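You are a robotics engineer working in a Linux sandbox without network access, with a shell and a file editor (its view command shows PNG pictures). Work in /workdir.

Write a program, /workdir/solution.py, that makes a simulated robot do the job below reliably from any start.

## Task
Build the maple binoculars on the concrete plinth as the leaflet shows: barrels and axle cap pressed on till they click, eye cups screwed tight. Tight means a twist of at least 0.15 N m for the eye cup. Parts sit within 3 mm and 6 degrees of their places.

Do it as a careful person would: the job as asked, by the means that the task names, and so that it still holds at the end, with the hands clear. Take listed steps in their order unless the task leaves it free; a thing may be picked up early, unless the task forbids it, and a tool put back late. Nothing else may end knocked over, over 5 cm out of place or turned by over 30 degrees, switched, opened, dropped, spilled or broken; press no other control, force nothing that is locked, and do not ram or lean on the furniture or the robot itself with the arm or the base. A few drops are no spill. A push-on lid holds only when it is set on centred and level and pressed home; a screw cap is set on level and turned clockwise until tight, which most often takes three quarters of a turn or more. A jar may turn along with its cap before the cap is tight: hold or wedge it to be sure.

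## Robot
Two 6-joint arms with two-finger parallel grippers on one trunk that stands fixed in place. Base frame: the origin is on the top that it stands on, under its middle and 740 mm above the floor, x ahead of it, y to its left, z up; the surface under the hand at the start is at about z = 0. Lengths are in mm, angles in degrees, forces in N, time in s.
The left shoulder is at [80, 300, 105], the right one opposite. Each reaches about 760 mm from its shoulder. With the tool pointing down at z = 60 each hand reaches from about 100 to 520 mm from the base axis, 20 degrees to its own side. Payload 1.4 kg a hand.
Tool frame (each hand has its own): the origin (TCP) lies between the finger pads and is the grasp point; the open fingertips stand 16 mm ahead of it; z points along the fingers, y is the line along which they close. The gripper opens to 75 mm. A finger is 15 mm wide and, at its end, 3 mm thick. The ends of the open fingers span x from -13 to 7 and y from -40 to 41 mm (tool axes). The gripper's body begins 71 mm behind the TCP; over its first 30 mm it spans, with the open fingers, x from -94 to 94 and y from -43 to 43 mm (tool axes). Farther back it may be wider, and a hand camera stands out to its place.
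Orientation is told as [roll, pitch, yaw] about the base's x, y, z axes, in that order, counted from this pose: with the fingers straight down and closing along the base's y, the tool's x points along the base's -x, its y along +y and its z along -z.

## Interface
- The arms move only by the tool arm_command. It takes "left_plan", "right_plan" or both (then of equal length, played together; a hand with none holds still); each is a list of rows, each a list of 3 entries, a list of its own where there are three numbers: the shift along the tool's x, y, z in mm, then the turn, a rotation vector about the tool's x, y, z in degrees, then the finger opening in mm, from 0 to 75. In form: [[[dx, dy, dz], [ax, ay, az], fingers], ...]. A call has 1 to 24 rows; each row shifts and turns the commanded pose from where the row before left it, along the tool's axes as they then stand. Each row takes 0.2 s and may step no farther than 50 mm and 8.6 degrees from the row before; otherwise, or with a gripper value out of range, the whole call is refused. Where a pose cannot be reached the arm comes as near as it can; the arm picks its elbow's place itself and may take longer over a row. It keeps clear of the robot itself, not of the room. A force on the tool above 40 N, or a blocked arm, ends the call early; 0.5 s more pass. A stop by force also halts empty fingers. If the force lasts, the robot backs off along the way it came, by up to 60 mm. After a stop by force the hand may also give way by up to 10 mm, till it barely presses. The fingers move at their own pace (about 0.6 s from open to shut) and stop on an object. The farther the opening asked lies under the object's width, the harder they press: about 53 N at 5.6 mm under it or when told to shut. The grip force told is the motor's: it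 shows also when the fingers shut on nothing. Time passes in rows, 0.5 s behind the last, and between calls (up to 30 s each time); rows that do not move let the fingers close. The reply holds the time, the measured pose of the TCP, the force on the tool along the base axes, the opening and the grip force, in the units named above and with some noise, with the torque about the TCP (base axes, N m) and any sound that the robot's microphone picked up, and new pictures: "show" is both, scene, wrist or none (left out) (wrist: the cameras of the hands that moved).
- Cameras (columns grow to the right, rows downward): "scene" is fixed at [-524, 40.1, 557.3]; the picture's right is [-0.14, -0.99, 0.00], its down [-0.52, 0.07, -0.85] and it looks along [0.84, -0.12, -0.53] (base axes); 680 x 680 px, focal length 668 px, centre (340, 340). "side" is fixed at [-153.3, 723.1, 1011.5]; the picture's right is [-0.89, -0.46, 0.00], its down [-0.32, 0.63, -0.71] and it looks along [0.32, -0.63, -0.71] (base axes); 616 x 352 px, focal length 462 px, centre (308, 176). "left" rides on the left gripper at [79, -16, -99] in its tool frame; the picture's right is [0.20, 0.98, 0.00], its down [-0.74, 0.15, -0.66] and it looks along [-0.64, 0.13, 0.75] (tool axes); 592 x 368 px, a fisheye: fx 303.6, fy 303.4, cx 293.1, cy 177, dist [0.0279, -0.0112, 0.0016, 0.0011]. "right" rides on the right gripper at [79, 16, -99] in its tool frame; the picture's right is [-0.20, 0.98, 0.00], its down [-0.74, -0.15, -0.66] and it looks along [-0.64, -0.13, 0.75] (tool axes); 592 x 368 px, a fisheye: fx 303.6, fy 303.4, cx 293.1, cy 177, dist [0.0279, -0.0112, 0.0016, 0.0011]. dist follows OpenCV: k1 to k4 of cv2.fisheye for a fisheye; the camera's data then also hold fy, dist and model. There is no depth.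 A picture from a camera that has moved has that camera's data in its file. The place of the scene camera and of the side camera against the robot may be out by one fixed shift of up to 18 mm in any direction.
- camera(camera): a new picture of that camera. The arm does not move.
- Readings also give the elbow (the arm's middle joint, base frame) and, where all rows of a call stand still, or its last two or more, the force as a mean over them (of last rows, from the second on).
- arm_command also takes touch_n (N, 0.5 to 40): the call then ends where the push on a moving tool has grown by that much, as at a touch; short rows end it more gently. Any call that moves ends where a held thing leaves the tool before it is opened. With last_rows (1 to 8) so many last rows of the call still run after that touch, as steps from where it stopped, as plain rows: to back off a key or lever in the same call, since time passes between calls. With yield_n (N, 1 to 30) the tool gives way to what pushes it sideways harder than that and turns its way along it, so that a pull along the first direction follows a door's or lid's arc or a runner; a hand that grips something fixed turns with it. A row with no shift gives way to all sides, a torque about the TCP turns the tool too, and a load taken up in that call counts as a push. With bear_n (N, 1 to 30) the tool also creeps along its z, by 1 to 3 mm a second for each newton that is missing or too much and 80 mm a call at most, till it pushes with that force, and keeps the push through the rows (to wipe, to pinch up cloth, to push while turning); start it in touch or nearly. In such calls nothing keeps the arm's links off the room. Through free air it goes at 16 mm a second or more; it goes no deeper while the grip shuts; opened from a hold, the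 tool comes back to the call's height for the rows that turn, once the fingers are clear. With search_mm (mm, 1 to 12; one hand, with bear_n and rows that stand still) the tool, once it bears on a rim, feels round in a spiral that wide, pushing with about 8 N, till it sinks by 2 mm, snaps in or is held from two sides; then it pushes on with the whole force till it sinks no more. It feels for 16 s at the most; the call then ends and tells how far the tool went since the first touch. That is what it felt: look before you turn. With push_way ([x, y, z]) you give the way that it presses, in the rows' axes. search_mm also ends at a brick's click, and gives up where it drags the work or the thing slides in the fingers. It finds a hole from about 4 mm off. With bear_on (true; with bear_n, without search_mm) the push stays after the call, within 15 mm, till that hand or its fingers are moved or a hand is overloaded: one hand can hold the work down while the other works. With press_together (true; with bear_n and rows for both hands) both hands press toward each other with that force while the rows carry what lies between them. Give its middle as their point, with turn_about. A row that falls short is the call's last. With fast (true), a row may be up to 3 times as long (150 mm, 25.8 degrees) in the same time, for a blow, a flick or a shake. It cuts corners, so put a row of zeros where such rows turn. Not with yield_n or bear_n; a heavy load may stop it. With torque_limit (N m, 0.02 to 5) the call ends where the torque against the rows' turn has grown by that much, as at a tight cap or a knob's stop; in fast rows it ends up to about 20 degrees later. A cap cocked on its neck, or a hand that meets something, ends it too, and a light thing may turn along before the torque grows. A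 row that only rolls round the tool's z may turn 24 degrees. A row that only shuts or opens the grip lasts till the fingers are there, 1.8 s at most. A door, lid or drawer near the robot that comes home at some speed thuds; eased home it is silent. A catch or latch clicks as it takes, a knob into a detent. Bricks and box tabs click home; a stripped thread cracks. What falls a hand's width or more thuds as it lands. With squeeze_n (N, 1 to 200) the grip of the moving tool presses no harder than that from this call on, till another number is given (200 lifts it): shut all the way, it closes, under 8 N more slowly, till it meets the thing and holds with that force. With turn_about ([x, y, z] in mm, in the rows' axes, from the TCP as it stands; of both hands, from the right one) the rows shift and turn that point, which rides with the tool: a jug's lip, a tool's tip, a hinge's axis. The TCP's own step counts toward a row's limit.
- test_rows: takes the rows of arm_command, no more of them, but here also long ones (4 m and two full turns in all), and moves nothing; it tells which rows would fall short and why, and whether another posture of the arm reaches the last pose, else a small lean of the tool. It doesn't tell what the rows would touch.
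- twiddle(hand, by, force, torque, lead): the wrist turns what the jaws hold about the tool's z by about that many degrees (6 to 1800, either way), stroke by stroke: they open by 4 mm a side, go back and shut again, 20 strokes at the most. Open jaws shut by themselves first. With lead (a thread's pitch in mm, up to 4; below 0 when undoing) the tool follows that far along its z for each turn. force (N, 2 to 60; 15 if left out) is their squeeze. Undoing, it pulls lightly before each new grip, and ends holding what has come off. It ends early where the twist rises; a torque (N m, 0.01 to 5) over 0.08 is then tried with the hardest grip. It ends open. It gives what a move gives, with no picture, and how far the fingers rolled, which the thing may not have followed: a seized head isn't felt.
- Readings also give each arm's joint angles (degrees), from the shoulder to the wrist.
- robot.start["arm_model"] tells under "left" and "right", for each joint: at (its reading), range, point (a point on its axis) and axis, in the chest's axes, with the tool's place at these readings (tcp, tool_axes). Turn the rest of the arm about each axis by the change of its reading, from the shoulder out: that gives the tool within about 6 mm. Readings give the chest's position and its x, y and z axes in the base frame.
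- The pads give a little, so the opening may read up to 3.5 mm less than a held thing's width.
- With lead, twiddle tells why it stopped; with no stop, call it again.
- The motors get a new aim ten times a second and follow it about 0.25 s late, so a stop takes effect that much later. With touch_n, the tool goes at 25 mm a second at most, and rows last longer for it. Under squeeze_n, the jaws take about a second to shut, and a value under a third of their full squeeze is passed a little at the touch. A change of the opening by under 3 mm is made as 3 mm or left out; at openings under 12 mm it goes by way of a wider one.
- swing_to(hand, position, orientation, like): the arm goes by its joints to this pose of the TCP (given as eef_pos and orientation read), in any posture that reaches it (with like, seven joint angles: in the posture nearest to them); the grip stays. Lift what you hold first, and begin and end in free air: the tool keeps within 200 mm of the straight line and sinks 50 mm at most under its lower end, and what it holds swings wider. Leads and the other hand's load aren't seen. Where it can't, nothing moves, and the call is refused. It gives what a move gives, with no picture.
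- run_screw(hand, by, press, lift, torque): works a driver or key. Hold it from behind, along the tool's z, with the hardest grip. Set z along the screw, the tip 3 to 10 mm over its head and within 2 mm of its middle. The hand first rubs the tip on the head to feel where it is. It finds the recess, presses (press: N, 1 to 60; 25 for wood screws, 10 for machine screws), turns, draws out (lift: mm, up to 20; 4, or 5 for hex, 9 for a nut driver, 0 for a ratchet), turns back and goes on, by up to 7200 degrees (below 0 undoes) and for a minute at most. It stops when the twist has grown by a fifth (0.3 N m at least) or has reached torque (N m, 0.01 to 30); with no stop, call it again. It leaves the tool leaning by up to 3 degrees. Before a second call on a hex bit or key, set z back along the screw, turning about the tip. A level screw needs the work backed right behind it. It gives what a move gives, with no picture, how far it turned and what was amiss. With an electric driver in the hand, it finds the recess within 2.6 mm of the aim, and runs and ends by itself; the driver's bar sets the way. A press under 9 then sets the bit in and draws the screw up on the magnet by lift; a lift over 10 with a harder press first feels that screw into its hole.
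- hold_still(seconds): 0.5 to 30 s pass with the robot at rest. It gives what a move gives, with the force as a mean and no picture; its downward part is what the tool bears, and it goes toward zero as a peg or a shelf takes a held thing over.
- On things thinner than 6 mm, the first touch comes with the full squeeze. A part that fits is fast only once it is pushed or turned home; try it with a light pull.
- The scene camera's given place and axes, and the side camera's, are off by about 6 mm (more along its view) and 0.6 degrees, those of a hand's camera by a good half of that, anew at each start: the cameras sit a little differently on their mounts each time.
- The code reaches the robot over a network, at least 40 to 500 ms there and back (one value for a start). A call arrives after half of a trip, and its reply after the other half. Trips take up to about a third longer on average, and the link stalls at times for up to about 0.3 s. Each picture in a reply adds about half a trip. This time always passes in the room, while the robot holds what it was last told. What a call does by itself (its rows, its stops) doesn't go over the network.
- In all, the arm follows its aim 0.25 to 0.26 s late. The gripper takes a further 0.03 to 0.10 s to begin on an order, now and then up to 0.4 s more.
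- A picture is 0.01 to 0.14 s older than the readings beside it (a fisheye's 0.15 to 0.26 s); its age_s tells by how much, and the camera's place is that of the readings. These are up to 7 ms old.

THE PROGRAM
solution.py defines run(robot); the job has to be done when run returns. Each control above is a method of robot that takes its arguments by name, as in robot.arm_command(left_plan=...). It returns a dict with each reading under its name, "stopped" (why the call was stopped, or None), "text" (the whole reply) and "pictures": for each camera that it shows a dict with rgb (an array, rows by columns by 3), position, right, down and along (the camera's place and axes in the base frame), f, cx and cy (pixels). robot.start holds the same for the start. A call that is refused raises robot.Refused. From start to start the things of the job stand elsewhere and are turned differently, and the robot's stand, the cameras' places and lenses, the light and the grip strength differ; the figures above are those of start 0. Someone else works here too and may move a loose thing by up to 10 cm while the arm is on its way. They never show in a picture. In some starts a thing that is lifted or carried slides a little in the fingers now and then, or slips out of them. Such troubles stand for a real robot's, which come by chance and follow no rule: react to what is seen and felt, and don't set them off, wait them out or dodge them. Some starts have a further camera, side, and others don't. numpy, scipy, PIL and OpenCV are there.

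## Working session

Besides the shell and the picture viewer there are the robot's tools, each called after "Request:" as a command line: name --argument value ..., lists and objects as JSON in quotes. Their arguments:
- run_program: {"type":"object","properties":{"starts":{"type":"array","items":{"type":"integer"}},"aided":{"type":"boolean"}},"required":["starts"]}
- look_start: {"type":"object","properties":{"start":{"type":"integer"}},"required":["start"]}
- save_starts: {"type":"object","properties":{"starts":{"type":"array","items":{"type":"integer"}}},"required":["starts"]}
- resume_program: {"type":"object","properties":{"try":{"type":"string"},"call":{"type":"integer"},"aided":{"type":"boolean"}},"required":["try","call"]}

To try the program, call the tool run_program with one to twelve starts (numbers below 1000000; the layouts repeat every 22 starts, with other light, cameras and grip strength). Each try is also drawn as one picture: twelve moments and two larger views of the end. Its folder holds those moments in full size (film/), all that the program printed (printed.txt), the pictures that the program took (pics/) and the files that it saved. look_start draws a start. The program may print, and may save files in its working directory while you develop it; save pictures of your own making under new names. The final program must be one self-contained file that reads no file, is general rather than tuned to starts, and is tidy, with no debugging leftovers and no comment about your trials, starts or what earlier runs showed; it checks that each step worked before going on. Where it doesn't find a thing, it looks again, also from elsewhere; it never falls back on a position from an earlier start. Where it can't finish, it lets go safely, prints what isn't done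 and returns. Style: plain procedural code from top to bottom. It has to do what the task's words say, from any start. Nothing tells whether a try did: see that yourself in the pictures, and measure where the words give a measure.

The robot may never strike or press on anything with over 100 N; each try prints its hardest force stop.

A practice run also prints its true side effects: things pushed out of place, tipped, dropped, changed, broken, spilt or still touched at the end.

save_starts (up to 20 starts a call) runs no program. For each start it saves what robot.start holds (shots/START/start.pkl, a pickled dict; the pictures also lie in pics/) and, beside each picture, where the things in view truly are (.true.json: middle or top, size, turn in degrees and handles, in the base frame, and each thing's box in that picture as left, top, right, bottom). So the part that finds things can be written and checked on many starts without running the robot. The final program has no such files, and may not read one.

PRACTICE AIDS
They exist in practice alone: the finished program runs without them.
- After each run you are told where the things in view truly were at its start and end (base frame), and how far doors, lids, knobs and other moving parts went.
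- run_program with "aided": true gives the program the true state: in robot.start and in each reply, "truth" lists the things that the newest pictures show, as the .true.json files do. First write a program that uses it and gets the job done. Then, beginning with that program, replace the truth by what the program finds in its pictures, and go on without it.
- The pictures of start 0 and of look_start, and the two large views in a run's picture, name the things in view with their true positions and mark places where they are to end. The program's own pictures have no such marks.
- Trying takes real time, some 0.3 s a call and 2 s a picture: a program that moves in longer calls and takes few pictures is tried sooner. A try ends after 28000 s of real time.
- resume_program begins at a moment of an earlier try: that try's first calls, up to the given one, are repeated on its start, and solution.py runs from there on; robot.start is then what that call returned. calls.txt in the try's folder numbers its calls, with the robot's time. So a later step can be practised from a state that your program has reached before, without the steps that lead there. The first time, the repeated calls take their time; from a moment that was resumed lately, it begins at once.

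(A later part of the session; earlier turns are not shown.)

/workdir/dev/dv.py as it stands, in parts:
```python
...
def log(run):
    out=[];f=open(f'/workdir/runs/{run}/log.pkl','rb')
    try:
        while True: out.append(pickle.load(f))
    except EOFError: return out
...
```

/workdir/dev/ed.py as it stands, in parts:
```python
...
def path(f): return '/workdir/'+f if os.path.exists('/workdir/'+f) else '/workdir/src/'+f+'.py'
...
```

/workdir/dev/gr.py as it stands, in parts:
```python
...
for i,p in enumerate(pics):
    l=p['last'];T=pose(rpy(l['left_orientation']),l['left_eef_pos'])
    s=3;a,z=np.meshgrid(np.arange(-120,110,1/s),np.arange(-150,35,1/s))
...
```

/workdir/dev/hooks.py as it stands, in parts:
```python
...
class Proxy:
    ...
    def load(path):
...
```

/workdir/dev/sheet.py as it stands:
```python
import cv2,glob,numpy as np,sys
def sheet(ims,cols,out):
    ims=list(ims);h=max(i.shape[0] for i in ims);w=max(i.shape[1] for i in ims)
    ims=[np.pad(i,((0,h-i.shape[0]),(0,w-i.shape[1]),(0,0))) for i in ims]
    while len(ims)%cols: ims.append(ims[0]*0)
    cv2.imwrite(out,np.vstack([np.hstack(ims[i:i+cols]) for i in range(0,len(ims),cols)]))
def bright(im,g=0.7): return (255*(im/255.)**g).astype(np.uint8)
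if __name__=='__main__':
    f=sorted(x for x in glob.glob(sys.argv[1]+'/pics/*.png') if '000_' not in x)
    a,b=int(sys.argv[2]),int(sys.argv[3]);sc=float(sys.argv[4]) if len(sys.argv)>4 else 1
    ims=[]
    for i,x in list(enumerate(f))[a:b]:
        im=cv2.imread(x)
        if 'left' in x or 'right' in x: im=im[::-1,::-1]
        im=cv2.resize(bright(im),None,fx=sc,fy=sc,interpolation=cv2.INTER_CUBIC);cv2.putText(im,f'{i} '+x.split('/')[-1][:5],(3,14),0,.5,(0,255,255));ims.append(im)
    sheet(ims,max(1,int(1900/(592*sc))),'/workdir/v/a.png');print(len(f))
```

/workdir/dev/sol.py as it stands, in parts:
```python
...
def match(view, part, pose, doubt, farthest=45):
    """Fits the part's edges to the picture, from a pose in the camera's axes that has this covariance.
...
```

View /tmp/a.png

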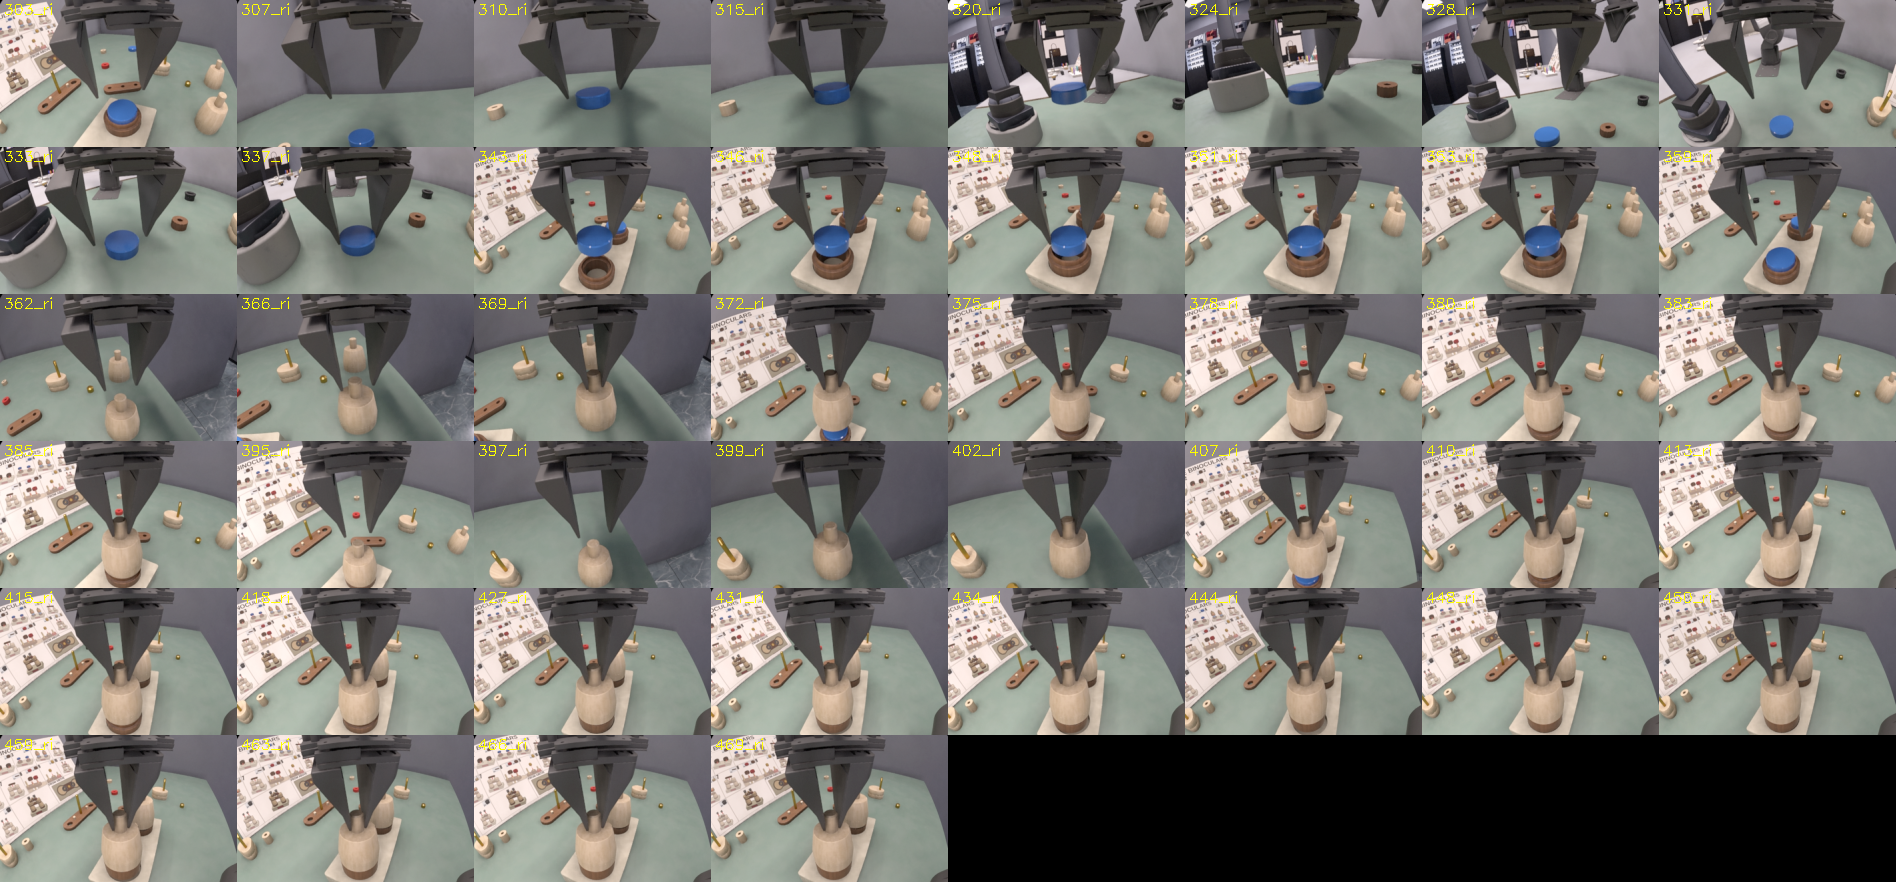

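```bash
cd /workdir; sed -n 385,395p runs/048_start134/calls.txt | tr '\n' ';'; echo; sed -n 415,470p runs/048_start134/calls.txt | tr '\n' ';'; echo; cat runs/048_start134/pics/418_right.json; python3 - <<'EOF'
import cv2,numpy as np
ims=[cv2.resize(cv2.imread(f'/workdir/runs/048_start134/pics/{n}_right.png')[::-1,::-1][140:368,200:420],None,fx=2,fy=2,interpolation=cv2.INTER_CUBIC) for n in (385,413,415,418,427,431,434,444)]
cv2.imwrite('/tmp/a.png',np.vstack([np.hstack(ims[:4]),np.hstack(ims[4:])]))
EOF
cat > /tmp/q17.py <<'EOF'
import sys;sys.path.insert(0,'/workdir/dev')
from dv import *
import os,re,collections
C=collections.Counter()
for d in sorted(glob.glob('/workdir/runs/04[1-7]*')):
    run=os.path.basename(d)
    if not os.path.exists(d+'/log.txt'): continue
    txt=open(d+'/log.txt').read().split('\n');cur=None;last=0
    for l in txt:
        m=re.match(r'\[(\d+)\] carry_out === (\d+) (.*?) cpu',l)
        if m: cur=m[3]
        m=re.match(r'\[(\d+)\]\s+look',l)
        if m: last=int(m[1])
        m=re.match(r'\s+!! #(\d+) .*heard: (\S+)',l)
        if m and cur in('barrel','axle cap'): C[cur,m[2],int(m[1])-last]+=1
for k in sorted(C): print(k,C[k])
EOF
python3 /tmp/q17.py
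```

```text
385 658.9 s swing_to;386 660.3 s arm_command;387 661.5 s arm_command;388 661.7 s camera;389 663.1 s arm_command;390 664.3 s arm_command;391 664.4 s camera;392 666.3 s arm_command;393 667.7 s arm_command;394 669.1 s arm_command;395 670.5 s arm_command;
415 693.8 s camera;416 694.8 s swing_to;417 696.2 s arm_command;418 697.6 s arm_command;419 697.7 s camera;420 699.0 s arm_command;421 700.2 s arm_command;422 700.4 s camera;423 701.7 s arm_command;424 702.9 s arm_command;425 703.0 s camera;426 704.4 s arm_command;427 705.6 s arm_command;428 705.7 s camera;429 707.0 s arm_command;430 708.2 s arm_command;431 708.3 s camera;432 709.3 s swing_to;433 710.5 s arm_command;434 711.8 s arm_command;435 711.8 s camera;436 713.2 s arm_command;437 714.4 s arm_command;438 714.5 s camera;439 715.9 s arm_command;440 717.1 s arm_command;441 717.2 s camera;442 718.5 s arm_command;443 719.9 s arm_command;444 721.7 s arm_command;445 723.1 s arm_command;446 724.5 s arm_command;447 725.9 s arm_command;448 727.3 s arm_command;449 728.8 s arm_command;450 730.0 s arm_command;451 731.8 s arm_command;452 731.9 s camera;453 732.9 s swing_to;454 735.1 s arm_command;455 736.3 s arm_command;456 736.4 s camera;457 738.1 s arm_command;458 739.3 s arm_command;459 739.4 s camera;460 741.6 s arm_command;461 741.7 s camera;462 746.6 s arm_command;463 746.7 s camera;464 747.7 s swing_to;465 750.9 s arm_command;466 751.0 s camera;467 753.7 s arm_command;468 756.3 s arm_command;469 758.9 s arm_command;470 759.9 s arm_command;
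{"position": [125.3, -191.0, 203.0], "right": [0.3894, 0.9211, -0.0031], "down": [0.5111, -0.2133, 0.8326], "along": [0.7663, -0.3257, -0.5538], "f": 303.6, "cx": 293.1, "cy": 177.0, "fy": 303.4, "dist": [0.0279, -0.0112, 0.0016, 0.0011], "model": "fisheye", "age_s": 0.225}('axle cap', 'snap', 2) 4
('axle cap', 'snap', 3) 17
('axle cap', 'snap', 5) 1
('barrel', 'snap', 3) 8
('barrel', 'snap', 4) 37
('barrel', 'snap', 6) 3
```

```bash
cd /workdir; python3 - <<'EOF'
import glob,json
r='runs/048_start134'
calls=[l.split() for l in open(r+'/calls.txt') if l[0].isdigit()]
cams=[int(c[0]) for c in calls if c[-1]=='camera']
pics=sorted((int(f.split('/')[-1].split('_')[0]),f) for f in glob.glob(r+'/pics/*.json') if '/000_' not in f)
t={int(c[0]):float(c[1]) for c in calls};k={int(c[0]):c[-1][0] for c in calls}
prev=0
for c,(p,f) in zip(cams,pics):
    if 372<=p<=500: print(p,c,json.load(open(f))['position'],' '.join('%s%.1f'%(k[i],t[i]-t[i-1]) for i in range(prev+1,c)))
    prev=c
EOF
```

```text
372 331 [194.3, -280.0, 246.6] a3.4 a4.2
375 334 [191.4, -280.1, 217.3] s1.0 a2.1
378 337 [192.5, -281.8, 206.2] a1.9 a1.3
380 339 [193.9, -281.7, 205.5] a1.4
383 342 [193.3, -282.9, 205.6] a1.4 a1.2
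385 344 [192.9, -281.9, 206.1] a1.4
395 353 [194.2, -282.0, 240.1] a2.0 a1.4 a1.4 a1.4 a1.1 a1.3 s0.8 a2.0
397 355 [271.1, -479.2, 183.5] a5.2
399 357 [274.7, -481.7, 153.7] a2.3
402 360 [275.1, -483.3, 145.0] a1.8 a1.4
407 365 [119.5, -200.9, 244.8] s0.9 a3.2 a6.4 a1.8
410 368 [121.4, -199.7, 213.8] s1.0 a2.0
413 370 [121.1, -199.4, 204.8] a2.1
415 372 [125.9, -189.9, 203.3] a1.5
418 375 [125.3, -191.0, 203.0] a1.4 a1.2
427 384 [123.4, -191.7, 203.5] a2.0 a1.4 a1.4 a1.4 a1.4 a1.4 a1.2 a1.8
431 388 [125.9, -186.9, 202.9] s1.0 a1.4 a1.2
434 391 [126.4, -185.9, 202.7] a1.4 a1.2
444 400 [128.5, -185.0, 206.0] a1.9 a1.4 a1.4 a1.4 a1.4 a1.4 a1.2 a1.9
448 404 [124.7, -194.4, 206.9] s1.0 a1.4 a1.2
450 406 [125.3, -193.4, 206.7] a1.4
459 415 [127.3, -192.5, 209.6] a2.0 a1.4 a1.4 a1.4 a1.4 a1.4 a1.2 a1.8
463 419 [126.5, -197.6, 210.1] s1.0 a1.4 a1.4
466 422 [126.4, -198.1, 209.7] a1.3 a1.2
469 425 [126.1, -197.8, 209.7] a1.3 a1.2
472 428 [125.8, -197.9, 210.0] a1.4 a1.2
475 431 [125.8, -197.8, 210.0] a1.3 a1.2
479 435 [126.1, -197.7, 209.6] s1.0 a1.2 a1.3
483 438 [126.3, -198.0, 209.8] a1.4 a1.2
486 441 [126.3, -198.8, 209.6] a1.4 a1.2
497 452 [134.5, -196.5, 206.9] a1.3 a1.4 a1.8 a1.4 a1.4 a1.4 a1.4 a1.5 a1.2 a1.8
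```

View /tmp/a.png

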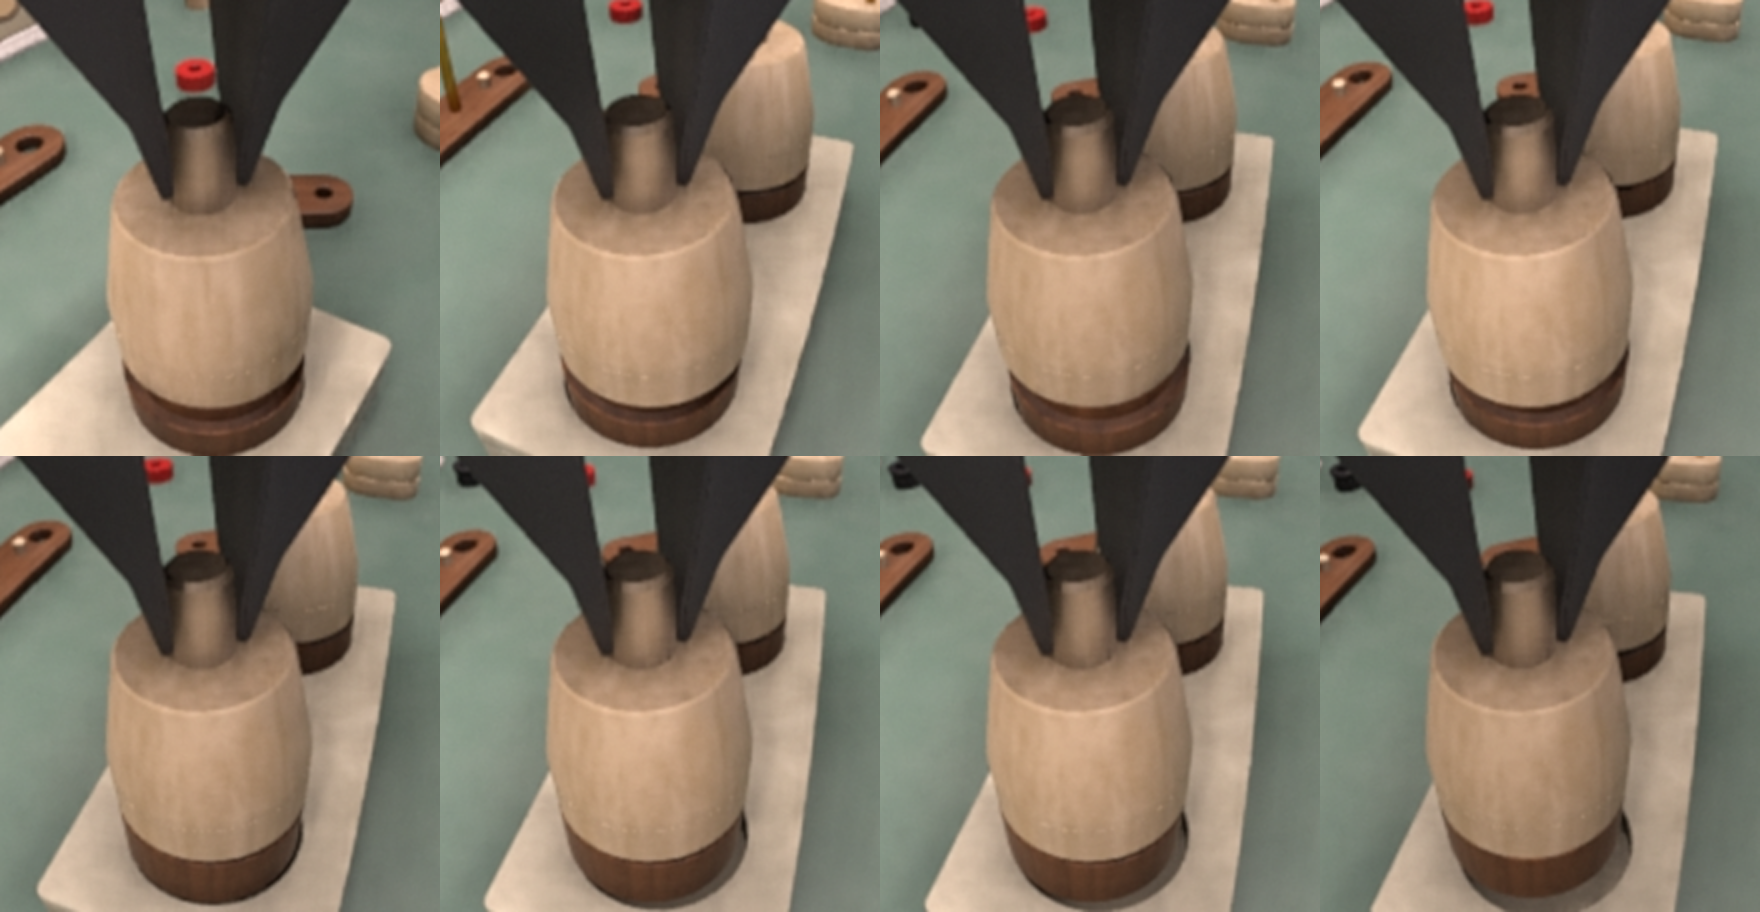

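```bash
cd /workdir; cat > /tmp/q18.py <<'EOF'
import sys;sys.path.insert(0,'/workdir/dev')
from dv import *
import os,re,collections
for d in sorted(glob.glob('/workdir/runs/04[0-7]*')):
    run=os.path.basename(d)
    if not os.path.exists(d+'/log.txt'): continue
    txt=open(d+'/log.txt').read().split('\n');cur=None;last=0;L=None
    for l in txt:
        m=re.match(r'\[(\d+)\] carry_out === (\d+) (.*?) cpu',l)
        if m: cur=m[3]
        m=re.match(r'\[(\d+)\]\s+look (.)',l)
        if m: last=int(m[1]);arm={'r':'right','l':'left'}[m[2]]
        m=re.match(r'\[(\d+)\]\s+press ->',l)
        if m and cur==sys.argv[1]:
            L=L or {x[0]:x for x in log(run)};n=int(m[1]);r0=L[n-1][3]
            ks=[k for k in range(last+1,n+1) if arm+'_eef_pos' in L[k][3]]
            p0=np.array(L[ks[0]][3][arm+'_eef_pos'])
            print(run[1:].replace('_start',' '),'r%d'%np.hypot(p0[0]-60,abs(p0[1])-300),' '.join('%.1f/%.0f%s'%(L[k][3][arm+'_eef_pos'][2]-p0[2],L[k][3][arm+'_force'][2],'*' if L[k][3].get('heard') else '') for k in ks),re.sub(r' F .*','',l.split('->')[1])[:90])
EOF
grep -m3 "press" runs/047_start88/log.txt; python3 /tmp/q18.py barrel
```

```text
[174]    press -> al/ac [0.04 0.7 ] over-top -4.6 over-seat 5.4 tilt [1.55 0.19] yaw 0.0 F [1.7, 2.1, -0.4] w 53.9 
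[305]    press -> al/ac [-2.53  0.85] over-top -6.8 over-seat 0.5 tilt [1.64 0.4 ] yaw 0.0 F [1.4, 0.1, 0.1] w 14.7 True
[336]    press -> al/ac [-1.    0.21] over-top -7.0 over-seat 0.3 tilt [2.03 0.54] yaw 0.0 F [2.4, 2.0, 3.1] w 14.7 True
40 44 r283 0.0/-1 -2.8/8 -4.6/14 -7.2/18* -4.8/-2  al/ac [ 0.85 -0.64] over-top -6.2 over-seat 1.1 tilt [2.11 0.79] yaw 0.0
40 44 r308 0.0/2 -2.8/9 -6.5/13 -7.1/21 -13.0/22* -6.8/1  al/ac [-3.26 -2.15] over-top -7.7 over-seat -0.4 tilt [3.52 0.57] yaw 0.0
40 46 r238 0.0/2 -0.5/9 -2.9/16 -6.4/20* -4.5/0  al/ac [-0.29 -0.12] over-top -5.7 over-seat 1.6 tilt [2.26 0.12] yaw 0.0
40 46 r178 0.0/2 -1.2/9 -3.2/14 -6.1/16* -4.4/-1  al/ac [-0.14  0.31] over-top -5.7 over-seat 1.6 tilt [1.23 1.58] yaw 0.0
40 48 r303 0.0/-1 -1.5/10 -6.1/26* -5.0/1  al/ac [0.06 1.09] over-top -6.1 over-seat 1.2 tilt [ 1.85 -0.09] yaw 0.0
40 48 r355 0.0/1 -2.6/10 -8.3/15* -5.8/-1  al/ac [-0.55 -0.14] over-top -6.7 over-seat 0.6 tilt [1.69 0.21] yaw 0.0
40 50 r319 0.0/-2 -2.0/8 -4.4/15 -7.4/21* -4.9/2  al/ac [ 0.47 -1.19] over-top -6.2 over-seat 1.1 tilt [2.33 0.44] yaw 0.0
40 50 r361 0.0/-2 -3.7/8 -5.5/16 -10.1/19* -5.1/-3  al/ac [0.4  0.41] over-top -6.0 over-seat 1.3 tilt [1.33 0.54] yaw 0.0
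40 51 r298 0.0/1 -1.4/9 -3.7/16 -10.1/20* -5.5/-1  al/ac [-0.31  0.69] over-top -7.3 over-seat -0.0 tilt [ 1.73 -0.58] yaw 0.0
40 51 r400 0.0/1 -0.4/10 -1.2/17 -6.5/23 -6.9/27 -0.9/2 -0.6/1 -0.6/1  al/ac [ 1.25 -0.04] over-top 0.2 over-seat 7.5 tilt [0.64 0.59] yaw 0.0
40 51 r400 0.0/1 -2.6/10 -7.2/18* -6.3/-3  al/ac [-0.08 -0.86] over-top -7.6 over-seat -0.3 tilt [1.58 0.28] yaw 0.0
40 52 r328 0.0/1 -1.7/8 -6.4/16* -5.0/-2  al/ac [-0.57  0.63] over-top -6.0 over-seat 1.3 tilt [2.07 0.08] yaw 0.0
40 52 r269 0.0/-0 -0.7/8 -1.4/16 -4.2/21 -6.5/24 -7.3/30 -1.1/1  al/ac [-0.42  0.13] over-top -1.0 over-seat 6.3 tilt [0.97 0.81] yaw 0.0
40 52 r267 0.0/-1 -1.6/9 -4.5/9 -6.8/19* -5.4/1  al/ac [-1.32  1.8 ] over-top -6.7 over-seat 0.6 tilt [1.54 0.66] yaw 0.0
40 53 r330 0.0/-1 -0.7/9 -1.7/17 -3.4/21 -7.5/24 -8.5/30 -0.6/1  al/ac [-0.88  0.08] over-top 0.7 over-seat 8.0 tilt [0.56 0.5 ] yaw 0.0
40 53 r330 0.0/-1 -2.1/9 -4.4/14 -8.5/20* -5.9/-0  al/ac [-0.23  1.48] over-top -5.8 over-seat 1.5 tilt [0.84 0.44] yaw 0.0
40 53 r271 0.0/0 -1.8/8 -4.5/14 -8.7/18* -5.1/-2  al/ac [0.1  0.35] over-top -6.0 over-seat 1.3 tilt [ 2.03 -0.13] yaw 0.0
40 56 r297 0.0/1 -1.3/9 -3.5/14 -7.4/18* -5.9/-1  al/ac [-3.23 -2.32] over-top -7.6 over-seat -0.3 tilt [2.69 0.76] yaw 0.0
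40 56 r346 0.0/-0 -2.7/10 -5.3/14 -8.6/20* -6.1/1  al/ac [ 0.05 -1.17] over-top -6.3 over-seat 1.0 tilt [1.66 0.3 ] yaw 0.0
40 57 r255 0.0/0 -1.1/9 -3.2/14 -6.6/18* -4.7/-0  al/ac [-1.28 -0.58] over-top -6.2 over-seat 1.1 tilt [2.77 0.19] yaw 0.0
40 57 r291 0.0/0 -2.3/8 -4.6/14 -7.8/19* -5.7/-3  al/ac [-1.5   0.37] over-top -7.7 over-seat -0.4 tilt [2.14 0.67] yaw 0.0
40 58 r305 0.0/-1 -2.6/7 -5.0/14 -8.6/18* -5.7/1  al/ac [-0.35  0.49] over-top -7.0 over-seat 0.3 tilt [2.01 0.55] yaw 0.0
40 58 r358 0.0/1 -2.9/8 -6.5/14 -10.5/19* -5.6/0  al/ac [-0.35 -0.57] over-top -6.9 over-seat 0.4 tilt [ 1.66 -0.03] yaw 0.0
40 63 r320 0.0/-0 -3.0/7 -6.0/13 -9.2/18* -5.6/1  al/ac [-0.97 -1.43] over-top -5.9 over-seat 1.4 tilt [1.84 0.25] yaw 0.0
40 63 r392 0.0/1 -3.8/8 -7.0/14 -11.1/20* -5.6/2  al/ac [-1.5   0.73] over-top -6.0 over-seat 1.3 tilt [1.61 0.21] yaw 0.0
40 65 r303 0.0/1 -2.2/9 -4.7/15 -8.1/20* -5.2/1  al/ac [-0.7   0.57] over-top -6.4 over-seat 0.9 tilt [1.53 0.54] yaw 0.0
40 65 r356 0.0/-1 -3.3/7 -6.2/16 -10.5/18* -6.3/-1  al/ac [-1.56  0.59] over-top -7.0 over-seat 0.3 tilt [1.49 0.27] yaw 0.0
43 66 r284 0.0/1 -1.4/8 -3.9/13 -7.0/19* -4.5/-0  al/ac [0.48 1.04] over-top -5.6 over-seat 1.7 tilt [2.3  0.18] yaw 0.0
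43 66 r309 0.0/-2 -2.1/8 -4.3/15 -8.7/18* -6.4/0  al/ac [-3.54 -0.65] over-top -6.8 over-seat 0.5 tilt [2.84 0.64] yaw 0.0
43 67 r308 0.0/-2 -2.3/8 -4.4/16 -7.8/20* -6.2/1  al/ac [-0.87 -1.09] over-top -7.3 over-seat -0.0 tilt [1.81 0.43] yaw 0.0
43 67 r354 0.0/1 -2.1/9 -7.5/16* -5.5/0  al/ac [-0.79 -1.02] over-top -6.3 over-seat 1.0 tilt [1.97 0.47] yaw 0.0
43 68 r239 0.0/-0 -1.6/9 -3.0/14 -6.6/18* -4.8/-1  al/ac [-2.12 -0.31] over-top -6.4 over-seat 0.9 tilt [2.5  0.43] yaw 0.0
43 68 r179 0.0/1 -0.4/8 -1.8/13 -5.3/19 -7.2/22 -8.3/25* -4.9/-2  al/ac [-3.01 -1.08] over-top -6.9 over-seat 0.4 tilt [3.03 2.22] yaw 0.0
43 69 r329 0.0/0 -2.0/9 -4.1/16 -8.3/20* -5.6/-0  al/ac [-0.92 -0.41] over-top -6.5 over-seat 0.8 tilt [1.55 0.32] yaw 0.0
43 69 r302 0.0/1 -1.5/10 -3.9/16 -9.0/20* -4.8/-1  al/ac [-0.27 -0.38] over-top -5.7 over-seat 1.6 tilt [ 1.88 -0.31] yaw 0.0
43 70 r302 0.0/-1 -1.8/9 -4.3/15 -8.8/20* -7.3/-1  al/ac [-3.38 -0.74] over-top -8.4 over-seat -1.1 tilt [2.74 0.39] yaw 0.0
43 70 r355 0.0/1 -3.4/9 -7.9/17* -5.5/0  al/ac [-0.07 -1.52] over-top -6.3 over-seat 1.0 tilt [ 1.62 -0.03] yaw 0.0
43 71 r368 0.0/0 -3.3/8 -6.0/15 -9.6/18* -6.5/0  al/ac [-0.44 -0.  ] over-top -7.0 over-seat 0.3 tilt [1.18 0.6 ] yaw 0.0
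43 71 r284 0.0/-2 -1.8/8 -4.2/15 -7.1/18* -4.7/0  al/ac [-1.01  0.28] over-top -6.5 over-seat 0.8 tilt [2.08 0.49] yaw 0.0
43 72 r322 0.0/1 -2.1/10 -4.8/16 -8.1/20* -5.7/1  al/ac [-1.05  1.64] over-top -6.6 over-seat 0.7 tilt [1.34 0.22] yaw 0.0
43 72 r362 0.0/1 -2.7/9 -5.8/14 -8.9/20* -5.8/0  al/ac [-1.12 -0.08] over-top -6.5 over-seat 0.8 tilt [ 1.53 -0.07] yaw 0.0
43 73 r297 0.0/1 -1.3/10 -4.8/12* -5.2/-4  al/ac [ 0.62 -1.27] over-top -6.8 over-seat 0.5 tilt [ 1.44 -0.38] yaw 0.0
43 73 r400 0.0/-2 -2.1/10 -6.9/16* -6.2/-1  al/ac [-0.28 -0.25] over-top -7.0 over-seat 0.3 tilt [1.8  0.25] yaw 0.0
43 74 r327 0.0/-1 0.0/-0 -5.6/-1 -7.4/9 -10.3/16 -13.5/21* -11.1/-0  al/ac [-0.74  0.28] over-top -6.7 over-seat 0.6 tilt [1.6  0.43] yaw 0.0
43 74 r267 0.0/0 -1.0/8 -3.6/16 -6.6/19* -4.9/1  al/ac [-1.01  0.16] over-top -6.1 over-seat 1.2 tilt [1.93 0.6 ] yaw 0.0
43 75 r328 0.0/-1 -2.7/9 -7.7/16* -6.1/-2  al/ac [ 0.52 -0.18] over-top -6.4 over-seat 0.9 tilt [1.59 0.05] yaw 0.0
43 75 r269 0.0/-1 -1.7/8 -4.4/14 -9.1/19* -5.5/-2  al/ac [-0.4   0.36] over-top -6.8 over-seat 0.5 tilt [2.11 0.2 ] yaw 0.0
43 76 r291 0.0/1 -1.4/9 -3.9/15 -7.0/18* -4.9/-2  al/ac [-0.8  -0.64] over-top -6.3 over-seat 1.0 tilt [2.1  0.26] yaw 0.0
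43 76 r255 0.0/-2 -1.0/8 -3.1/16 -6.4/18* -4.9/-1  al/ac [-1.08  0.3 ] over-top -6.8 over-seat 0.5 tilt [1.82 0.55] yaw 0.0
43 77 r291 0.0/-1 -1.9/8 -4.8/14 -8.2/18* -5.3/-0  al/ac [-0.26 -0.7 ] over-top -6.6 over-seat 0.7 tilt [2.04 0.95] yaw 0.0
43 77 r342 0.0/-3 -3.4/8 -6.7/14 -10.7/18* -5.8/-0  al/ac [-0.08  0.68] over-top -7.0 over-seat 0.3 tilt [1.8 0.5] yaw 0.0
47 128 r240 0.0/2 -1.0/8 -2.9/14 -6.7/18* -5.3/-0  al/ac [-0.28 -0.98] over-top -6.3 over-seat 1.0 tilt [1.99 0.51] yaw 0.0
47 128 r337 0.0/1 -2.1/9 -4.5/15 -9.8/19* -7.0/1  al/ac [-1.26  1.06] over-top -7.3 over-seat -0.0 tilt [1.69 0.1 ] yaw 0.0
47 129 r320 0.0/-1 -2.7/8 -5.3/13 -9.8/17* -6.3/0  al/ac [-1.82  0.16] over-top -7.1 over-seat 0.2 tilt [2.4 0.6] yaw 0.0
47 129 r391 0.0/-0 -3.8/9 -7.5/14 -11.3/17* -7.0/0  al/ac [-1.43 -0.21] over-top -7.6 over-seat -0.3 tilt [1.79 0.33] yaw 0.0
47 88 r284 0.0/-1 -2.0/9 -4.1/14 -8.0/18* -5.5/0  al/ac [-2.53  0.85] over-top -6.8 over-seat 0.5 tilt [1.64 0.4 ] yaw 0.0
47 88 r308 0.0/0 -2.4/8 -4.6/14 -8.6/20* -6.4/3  al/ac [-1.    0.21] over-top -7.0 over-seat 0.3 tilt [2.03 0.54] yaw 0.0
47 89 r305 0.0/-0 -1.6/8 -3.8/14 -6.5/20* -5.1/-1  al/ac [-0.15 -0.51] over-top -6.1 over-seat 1.2 tilt [2.13 0.9 ] yaw 0.0
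47 89 r351 0.0/1 -2.4/9 -5.0/16 -9.6/20* -5.9/-1  al/ac [0.47 0.38] over-top -6.6 over-seat 0.7 tilt [ 1.49 -0.26] yaw 0.0
47 90 r240 0.0/1 -0.8/8 -3.1/15 -6.3/20* -5.1/-1  al/ac [-1.   -0.96] over-top -6.6 over-seat 0.7 tilt [1.92 0.36] yaw 0.0
47 90 r179 0.0/2 -0.8/10 -3.2/13 -5.8/17 -7.3/20 -8.4/28* -4.5/0  al/ac [-1.19 -0.96] over-top -6.2 over-seat 1.1 tilt [1.93 2.29] yaw 0.0
47 91 r328 0.0/2 -1.9/10 -4.2/14 -7.1/21* -5.8/-1  al/ac [-0.61 -0.25] over-top -5.8 over-seat 1.5 tilt [1.54 0.2 ] yaw 0.0
47 91 r299 0.0/0 -1.4/9 -3.7/14 -6.6/19* -5.2/-2  al/ac [-0.08 -0.95] over-top -7.0 over-seat 0.3 tilt [1.72 0.41] yaw 0.0
47 92 r301 0.0/-1 -1.8/9 -5.4/10 -7.1/19* -5.1/-0  al/ac [-0.35 -0.91] over-top -6.0 over-seat 1.3 tilt [2.36 0.2 ] yaw 0.0
47 92 r352 0.0/0 -2.5/10 -5.3/16 -9.5/19* -5.7/2  al/ac [ 0.76 -1.62] over-top -6.3 over-seat 1.0 tilt [ 1.37 -0.31] yaw 0.0
47 93 r367 0.0/0 -2.7/9 -5.5/14 -8.8/20* -5.8/0  al/ac [ 0.13 -0.86] over-top -6.9 over-seat 0.4 tilt [1.51 0.17] yaw 0.0
47 93 r284 0.0/2 -1.9/9 -4.2/14 -7.2/19* -5.5/1  al/ac [-0.87  0.53] over-top -6.5 over-seat 0.8 tilt [ 2.   -0.18] yaw 0.0
47 94 r320 0.0/1 -2.1/8 -4.7/15 -8.2/18* -5.8/2  al/ac [-0.8  -1.34] over-top -6.7 over-seat 0.6 tilt [1.29 0.86] yaw 0.0
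47 94 r361 0.0/1 -2.1/9 -5.2/16 -8.6/20* -5.3/2  al/ac [-1.35 -0.02] over-top -6.5 over-seat 0.8 tilt [1.55 0.23] yaw 0.0
47 95 r297 0.0/0 -0.9/9 -5.7/17* -5.4/-1  al/ac [ 0.39 -0.27] over-top -7.0 over-seat 0.3 tilt [ 1.35 -0.73] yaw 0.0
47 95 r400 0.0/0 -2.3/9 -6.7/16* -6.0/-3  al/ac [0.95 1.19] over-top -6.1 over-seat 1.2 tilt [ 1.32 -0.07] yaw 0.0
47 96 r327 0.0/-2 -2.0/10 -7.1/16* -5.4/2  al/ac [-0.34  0.32] over-top -6.3 over-seat 1.0 tilt [1.65 0.59] yaw 0.0
47 96 r267 0.0/-0 -1.6/10 -3.3/15 -6.2/19* -5.0/0  al/ac [-0.69 -0.75] over-top -6.1 over-seat 1.2 tilt [2.26 0.61] yaw 0.0
47 97 r328 0.0/0 -2.5/10 -4.7/16 -8.8/21* -6.3/0  al/ac [-0.67  0.19] over-top -7.8 over-seat -0.5 tilt [1.65 0.64] yaw 0.0
47 97 r270 0.0/-0 -1.6/9 -3.8/14 -9.4/18* -5.5/-1  al/ac [-1.4   0.39] over-top -6.9 over-seat 0.4 tilt [2.24 0.78] yaw 0.0
```

```bash
cd /workdir; sed -n 140,437p src/3_see.py
```

```text
        matrix[:, part.slot] = axes
        matrix[:, view.arm.slot] = -axes @ lever(part.pose[:3, 3] - view.pose[:3, 3]) @ view.by_error
    return matrix


def edges(form, eye):
    """A shape's rims and the lines where its sides turn away from the eye: points, sharp corners, and tangents.

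    The tangents' length is the points' weight. It is less where two faces meet in view, as there the light decides,
    and well rounded corners count only where they are part of the outline.
    """
    corners, along, faces, chamfers = form.rims
    to_side, to_flat = ((eye - corners) * faces[:, 0]).sum(1)[:, None], ((eye - corners) * faces[:, 1]).sum(1)[:, None]
    outer = to_side * to_flat < 0
    rim = corners - chamfers * np.where(outer & (np.abs(to_side) > np.abs(to_flat)), faces[:, 0], faces[:, 1])
    plain = (outer | (chamfers < 0.65))[:, 0]
    points, tangents = [], [(along * np.where(outer, 1, 0.4))[plain]]
    for layer in form.layers:
        foot, rise, grow = outline(layer, layer.r0), layer.z1 - layer.z0, layer.r1 - layer.r0
        facing = ((eye[:2] - foot) * AROUND).sum(1) > grow / rise * (eye[2] - layer.z0)
        count = int(rise / 2)
        for i in np.flatnonzero(facing != np.roll(facing, 1)):
            along = np.r_[AROUND[i] * grow, rise] / count
            points.append(np.r_[foot[i], layer.z0] + (np.arange(count)[:, None] + 0.5) * along)
            tangents.append(np.tile(along, (count, 1)))
    return np.vstack([rim[plain]] + points), np.vstack([corners[plain]] + points), np.vstack(tangents)


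def behind_layers(layers, points, eye, margin):
    """Which points the layers, grown by the margin, hide from the eye."""
    way = eye - points
    way[np.abs(way) < 1e-6] = 1e-6
    start = 0.5 / norm(way, axis=1)
    flat = (way[:, :2] ** 2).sum(1)
    hidden = np.zeros(len(points), bool)
    for layer in layers:
        ends = (np.array([[layer.z0 + 0.1], [layer.z1 - 0.1]]) - points[:, 2]) / way[:, 2]
        enter, leave = np.maximum(ends.min(0), start), np.minimum(ends.max(0), 1)
        closest = [((x - points[:, 0]) * way[:, 0] - points[:, 1] * way[:, 1]) / flat for x in {layer.x0, layer.x1}]
        across = [(layer.x0 - points[:, 0]) / way[:, 0], -points[:, 1] / way[:, 1]]
        steps = np.minimum(np.maximum([enter, leave] + across + closest, enter), leave)
        on = points + steps[..., None] * way
        blocked = (enter < leave) & (side_distance(layer, on).min(0) < margin)
        for x, radius in layer.holes:
            blocked &= np.hypot(on[:2, :, 0] - x, on[:2, :, 1]).max(0) > radius - margin
        hidden |= blocked
    return hidden


def behind_hand(arm, width, points):
    """Which points, given in the camera's axes, the hand hides."""
    hidden = np.zeros(len(points), bool)
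    for side, piece in HAND_PIECES:
        camera = shift(y=-side * width / 2) @ mount(arm)
        room = 1.0 - piece.faces[:, 3] - piece.faces[:, :3] @ camera[:3, 3]
        rate = points @ camera[:3, :3].T @ piece.faces[:, :3].T + 1e-9
        enter = np.where(rate < 0, room / rate, 0).max(1)
        hidden |= enter < np.where(rate > 0, room / rate, 1).min(1).clip(max=1)
    return hidden


def in_sight(view, part, pose, points):
    """Which points of a part, at this pose in the camera's axes, the picture shows."""
    seen = apply(pose, points)
    keep = within(view, project(view, seen), 4)
    keep[keep] = ~behind_layers(part.form.layers, points[keep], inv(pose)[:3, 3], -0.15)
    keep[keep] = ~behind_hand(view.arm, view.width, seen[keep])
    middle = apply(pose, part.form.middle)
    for other in job.parts + job.leaflet[:1]:
        if other is part or not keep.any():
            continue
        other_pose = seen_pose(view, other)
        centre = apply(other_pose, other.form.middle)
        along = np.clip(centre @ middle / (middle @ middle), 0, 1)
        if norm(centre - along * middle) < other.form.size + part.form.size:
            back = inv(other_pose)
            keep[keep] = ~behind_layers(other.form.layers, apply(back, seen[keep]), back[:3, 3], 0.5)
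    return keep


def visible_edges(view, part, pose):
    points, corners, tangents = edges(part.form, inv(pose)[:3, 3])
    keep = in_sight(view, part, pose, corners)
    return points[keep], tangents[keep]


# ---------------------------------------------------------------- matching edges

def crossing(view, pose, points, tangents):
    """For edge points: pixel, direction across the edge, length in pixels, and pixels across per step of the pose."""
    seen, along = apply(pose, points), tangents @ pose[:3, :3].T
    normal = unit(np.cross(seen, along))
    pixels, across, ahead = project(view, np.stack([seen, seen + 0.1 * normal, seen + 0.1 * along]))
    rate = 10 * norm(across - pixels, axis=1)[:, None]
    by_step = rate * np.c_[normal, np.cross(seen - pose[:3, 3], normal) * DEG]
    return pixels, unit(across - pixels), 10 * norm(ahead - pixels, axis=1), by_step


def contrast(tone, pixels, across):
    """How strongly brightness and colour change across the edge at these pixels (points x samples x 2)."""
    along = across[:, None, ::-1] * [1, -1]
    change = 0
    for aside, sign in itertools.product((-0.7, 0.7), (-0.5, 0.5)):
        at = (pixels + aside * along + sign * across[:, None]).astype(np.float32)
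        light = cv2.remap(tone, at, None, cv2.INTER_LINEAR, borderMode=cv2.BORDER_REPLICATE)
        change = change + sign * light
    grey = change.mean(-1, keepdims=True)
    return np.sqrt((grey[..., 0] ** 2 + 2 * ((change - grey) ** 2).sum(-1)) / (4 * light.mean((1, 2))[:, None]))


def nearest_edge(view, pixels, across, reach):
    """How far across each point the likeliest edge lies, and how strong it is."""
    offsets = np.arange(-reach - 0.5, reach + 0.51, 0.5)
    strength = contrast(view.tone, pixels[:, None] + across[:, None] * offsets[:, None], across)
    left, here, right = strength[:, :-2], strength[:, 1:-1], strength[:, 2:]
    peaks = here * (here >= left) * (here > right)
    best = (np.arange(len(pixels)), (peaks * np.exp(-(offsets[1:-1] / reach) ** 2)).argmax(1))
    fine = 0.25 * (left - right)[best] / np.minimum((left - 2 * here + right)[best], -1e-6)
    return offsets[1:-1][best[1]] + np.clip(fine, -0.25, 0.25), peaks[best]


def best_shift(view, pixels, across, doubt, reach):
    """The shift in the picture that lays the edge points best on edges."""
    some = slice(None, None, len(pixels) // 100 + 1)
    shifts = grid(*[np.linspace(-reach, reach, int(min(2 * reach + 1, 51)))] * 2)
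    unlikely = ((shifts @ inv(doubt + np.eye(2))) * shifts).sum(1)
    shifts, unlikely = shifts[unlikely < 14], unlikely[unlikely < 14]
    strength = contrast(view.tone, pixels[some, None] + shifts, across[some])
    return shifts[(np.minimum(strength, 0.45).mean(0) * (1 - 0.015 * unlikely)).argmax()]


def match(view, part, pose, doubt, farthest=45):
    """Fits the part's edges to the picture, from a pose in the camera's axes that has this covariance.

    Gives the fitted pose and how many pixels the edges have moved, the picture's evidence as information
    and pull, and the share and length of the edges found.
    """
    points, tangents = visible_edges(view, part, pose)
    if len(points) < 12:
        return None
    pixels, across, length, by_step = crossing(view, pose, points, tangents)
    if length.sum() < 30:
        return None
    step, reaches = np.zeros(6), (2.5, 1.5, 1.5)
    loose = np.sqrt(((by_step @ doubt) * by_step).sum(1).max())
    if loose > 1.0:
        middle = apply(pose, points.mean(0))
        moves = (project(view, middle + np.eye(3)) - project(view, middle)).T @ lever(middle - pose[:3, 3])[:3]
        spread_px = moves @ doubt @ moves.T
        found = best_shift(view, pixels, across, spread_px, min(3 * loose, farthest))
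        gain = doubt @ moves.T @ inv(spread_px + 0.3 * np.eye(2))
        warp = np.sqrt(((by_step @ (doubt - gain @ moves @ doubt)) * by_step).sum(1).mean())
        step, reaches = gain @ found, [reach for reach in (10, 8, 6, 5) if reach < 2.5 * warp] + [4, 3, 2.5, 2, 1.5, 1.5]
    for reach in reaches:
        pixels, across, length, by_step = crossing(view, nudge(pose, step), points, tangents)
        offset, strength = nearest_edge(view, pixels, across, reach)
        weight = np.minimum(length / 3, 1) * np.clip((strength - 0.12) / 0.5, 0, 1) / 0.4 ** 2
        wanted, miss = offset + by_step @ step, offset
        for scale in (reach / 2, reach / 3, reach / 4):
            weighed = by_step.T * weight / (1 + (miss / scale) ** 2)
            information, pull = weighed @ by_step, weighed @ wanted
            step = np.linalg.solve(np.eye(6) + doubt @ information, doubt @ pull)
            miss = wanted - by_step @ step
    good = (np.abs(miss) < np.maximum(0.7, 0.4 * norm(by_step[:, :3], axis=1))) & (strength > 0.2)
    return Record(pose=nudge(pose, step), information=information, pull=pull,
                  share=length[good].sum() / length.sum(), length=length[good].sum(),
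                  moved=np.sqrt(np.average((by_step @ step) ** 2, weights=length)))


def colour_share(view, part, pose, colour):
    """The share of the part's open surface that shows this colour."""
    mask = cv2.erode(silhouette(view, part.form.body, pose), np.ones((3, 3))) > view.hand
    return np.mean(view.colours[mask] == COLOUR_INDEX[colour]) if mask.sum() > 15 else np.nan


# ---------------------------------------------------------------- the filter

def correct(by_state, information, pull):
    """One Kalman update of the arms' errors and the parts' poses."""
    shared = job.doubt @ by_state.T
    gain = shared @ inv(np.eye(len(pull)) + information @ by_state @ shared)
    change = gain @ pull
    job.doubt -= gain @ information @ shared.T
    job.doubt = (job.doubt + job.doubt.T) / 2
    for arm in job.arms.values():
        arm.error = arm.error + change[arm.slot]
    for part in job.parts:
        part.pose = nudge(part.pose, change[part.slot])


def set_doubt(slot, spreads):
    job.doubt[slot, :] = job.doubt[:, slot] = 0
    job.doubt[slot, slot] = np.diag(np.square(spreads))


def looseness(part, spreads):
    """The covariance of a part's pose for these spreads along and about the table's axes."""
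    axes = world_pose(part)[:3, :3] @ part.pose[:3, :3].T
    spin = part.pose[:3, 2] * (part.form.period == 0)
    factor = block_diag(axes.T, (np.eye(3) - np.outer(spin, spin)) @ axes.T) * spreads
    return factor @ factor.T


def add_doubt(part, spreads):
    job.doubt[part.slot, part.slot] += looseness(part, spreads)


def reset_doubt(part, spreads):
    set_doubt(part.slot, np.zeros(6))
    add_doubt(part, spreads)


def evidence(view, part, fit):
    """A fit's information and pull, allowing for the bias that blur gives to the edges of small things."""
    ray = apply(fit.pose, part.form.middle)
    pixel = norm(ray) / view.focal[0]
    bias = block_diag(np.eye(3) * (0.05 + 0.2 * pixel) ** 2 + np.outer(ray, ray) * (0.15 * pixel / part.form.size) ** 2,
                      np.eye(3) * (0.3 * pixel / part.form.size / DEG) ** 2)
    damping = inv(np.eye(6) + fit.information @ bias)
    return damping @ fit.information, damping @ fit.pull


def use_fit(view, part, fit):
    correct(seen_by_state(view, part), *evidence(view, part, fit))
    place_camera(view)
    view.seen[part.number] = fit


def try_part(view, part, farthest=45):
    by_state = seen_by_state(view, part)
    return match(view, part, seen_pose(view, part), by_state @ job.doubt @ by_state.T, farthest)


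def in_picture(view, part):
    middle = apply(seen_pose(view, part), part.form.middle)
    return norm(middle) < 40 * part.form.size and within(view, project(view, middle), -300 * part.form.size / norm(middle))


SLIP = [0.7, 0.7, 3, 3, 3, 1]  # how a part may slide in the fingers


def follow_held(view, part):
    """Keeps the pose that a held part had when it was gripped, unless the picture plainly shows that it has slid."""
    own = job.doubt[part.slot, part.slot]
    loose = own + looseness(part, SLIP)
    fit = match(view, part, part.pose, loose)
    if not fit:
        return
    kept, hand = part.pose, inv(mount(part.holder)) @ PINCH
    for angle in (-12, 12, -25, 25) if fit.share < 0.6 else ():
        pose = hand @ turn(1, angle) @ inv(hand) @ kept
        other = match(view, part, pose, loose)
        if other and other.share > max(fit.share + 0.15, 0.65):
            part.pose, fit = pose, other
    if fit.share > 0.45:
        information, pull = evidence(view, part, fit)
        gains = [pull @ doubt @ np.linalg.solve(np.eye(6) + information @ doubt, pull) for doubt in (own, loose)]
        view.seen[part.number] = fit
        if part.pose is not kept or gains[1] - gains[0] > 12 and fit.moved > 1:
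            add_doubt(part, SLIP)
            use_fit(view, part, fit)


def try_nearby(view, part, fit):
    """A part that fits badly may have been shifted or turned a little, a built one within its play. Gives the better fit."""
    by_state, kept = seen_by_state(view, part), part.pose
    spreads, share, length = ([1.5, 1.5, 0, 0.3, 0.3, 3], 0.85, 120) if part.built else ([4, 4, 0, 0, 0, 8], 0.65, 0)
    doubt = by_state @ job.doubt @ by_state.T + by_state[:, part.slot] @ looseness(part, spreads) @ by_state[:, part.slot].T
    for angle in (0, -18, 18) if part.form.period and not part.built else (0,):
        pose = nudge(kept, np.r_[0, 0, 0, 0, 0, angle])
        other = match(view, part, inv(view.pose) @ pose, doubt)
        if other and other.share > max(fit.share + 0.15, share) and other.length > length:
            part.pose, fit = pose, other
    if part.pose is not kept:
        add_doubt(part, spreads)
    return fit


def absorb(view):
    """Matches the known parts in a hand's picture, the plainest first. Gives the loose ones that fit badly, and how."""
    arm = view.arm
    arm.error[JITTER] = 0
    set_doubt(slice(arm.slot.start + JITTER.start, arm.slot.start + JITTER.stop), ERROR_SPREAD[JITTER])
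    place_camera(view)
    view.seen, doubted = {}, []
    if held_by(arm):
        follow_held(view, held_by(arm))
    for part in sorted(job.parts, key=lambda part: norm(seen_pose(view, part)[:3, 3]) / part.form.size):
        fit = not part.holder and in_picture(view, part) and try_part(view, part)
        if not fit:
            continue
        if fit.share < 0.72 and job.surveyed:
            fit = try_nearby(view, part, fit)
        if fit.share > 0.5 and not colour_share(view, part, fit.pose, "table") > 0.6:
            use_fit(view, part, fit)
        if not part.built and (fit.share < 0.75 or part.number not in view.seen):
            doubted.append((part, fit.share))
    return doubted
```

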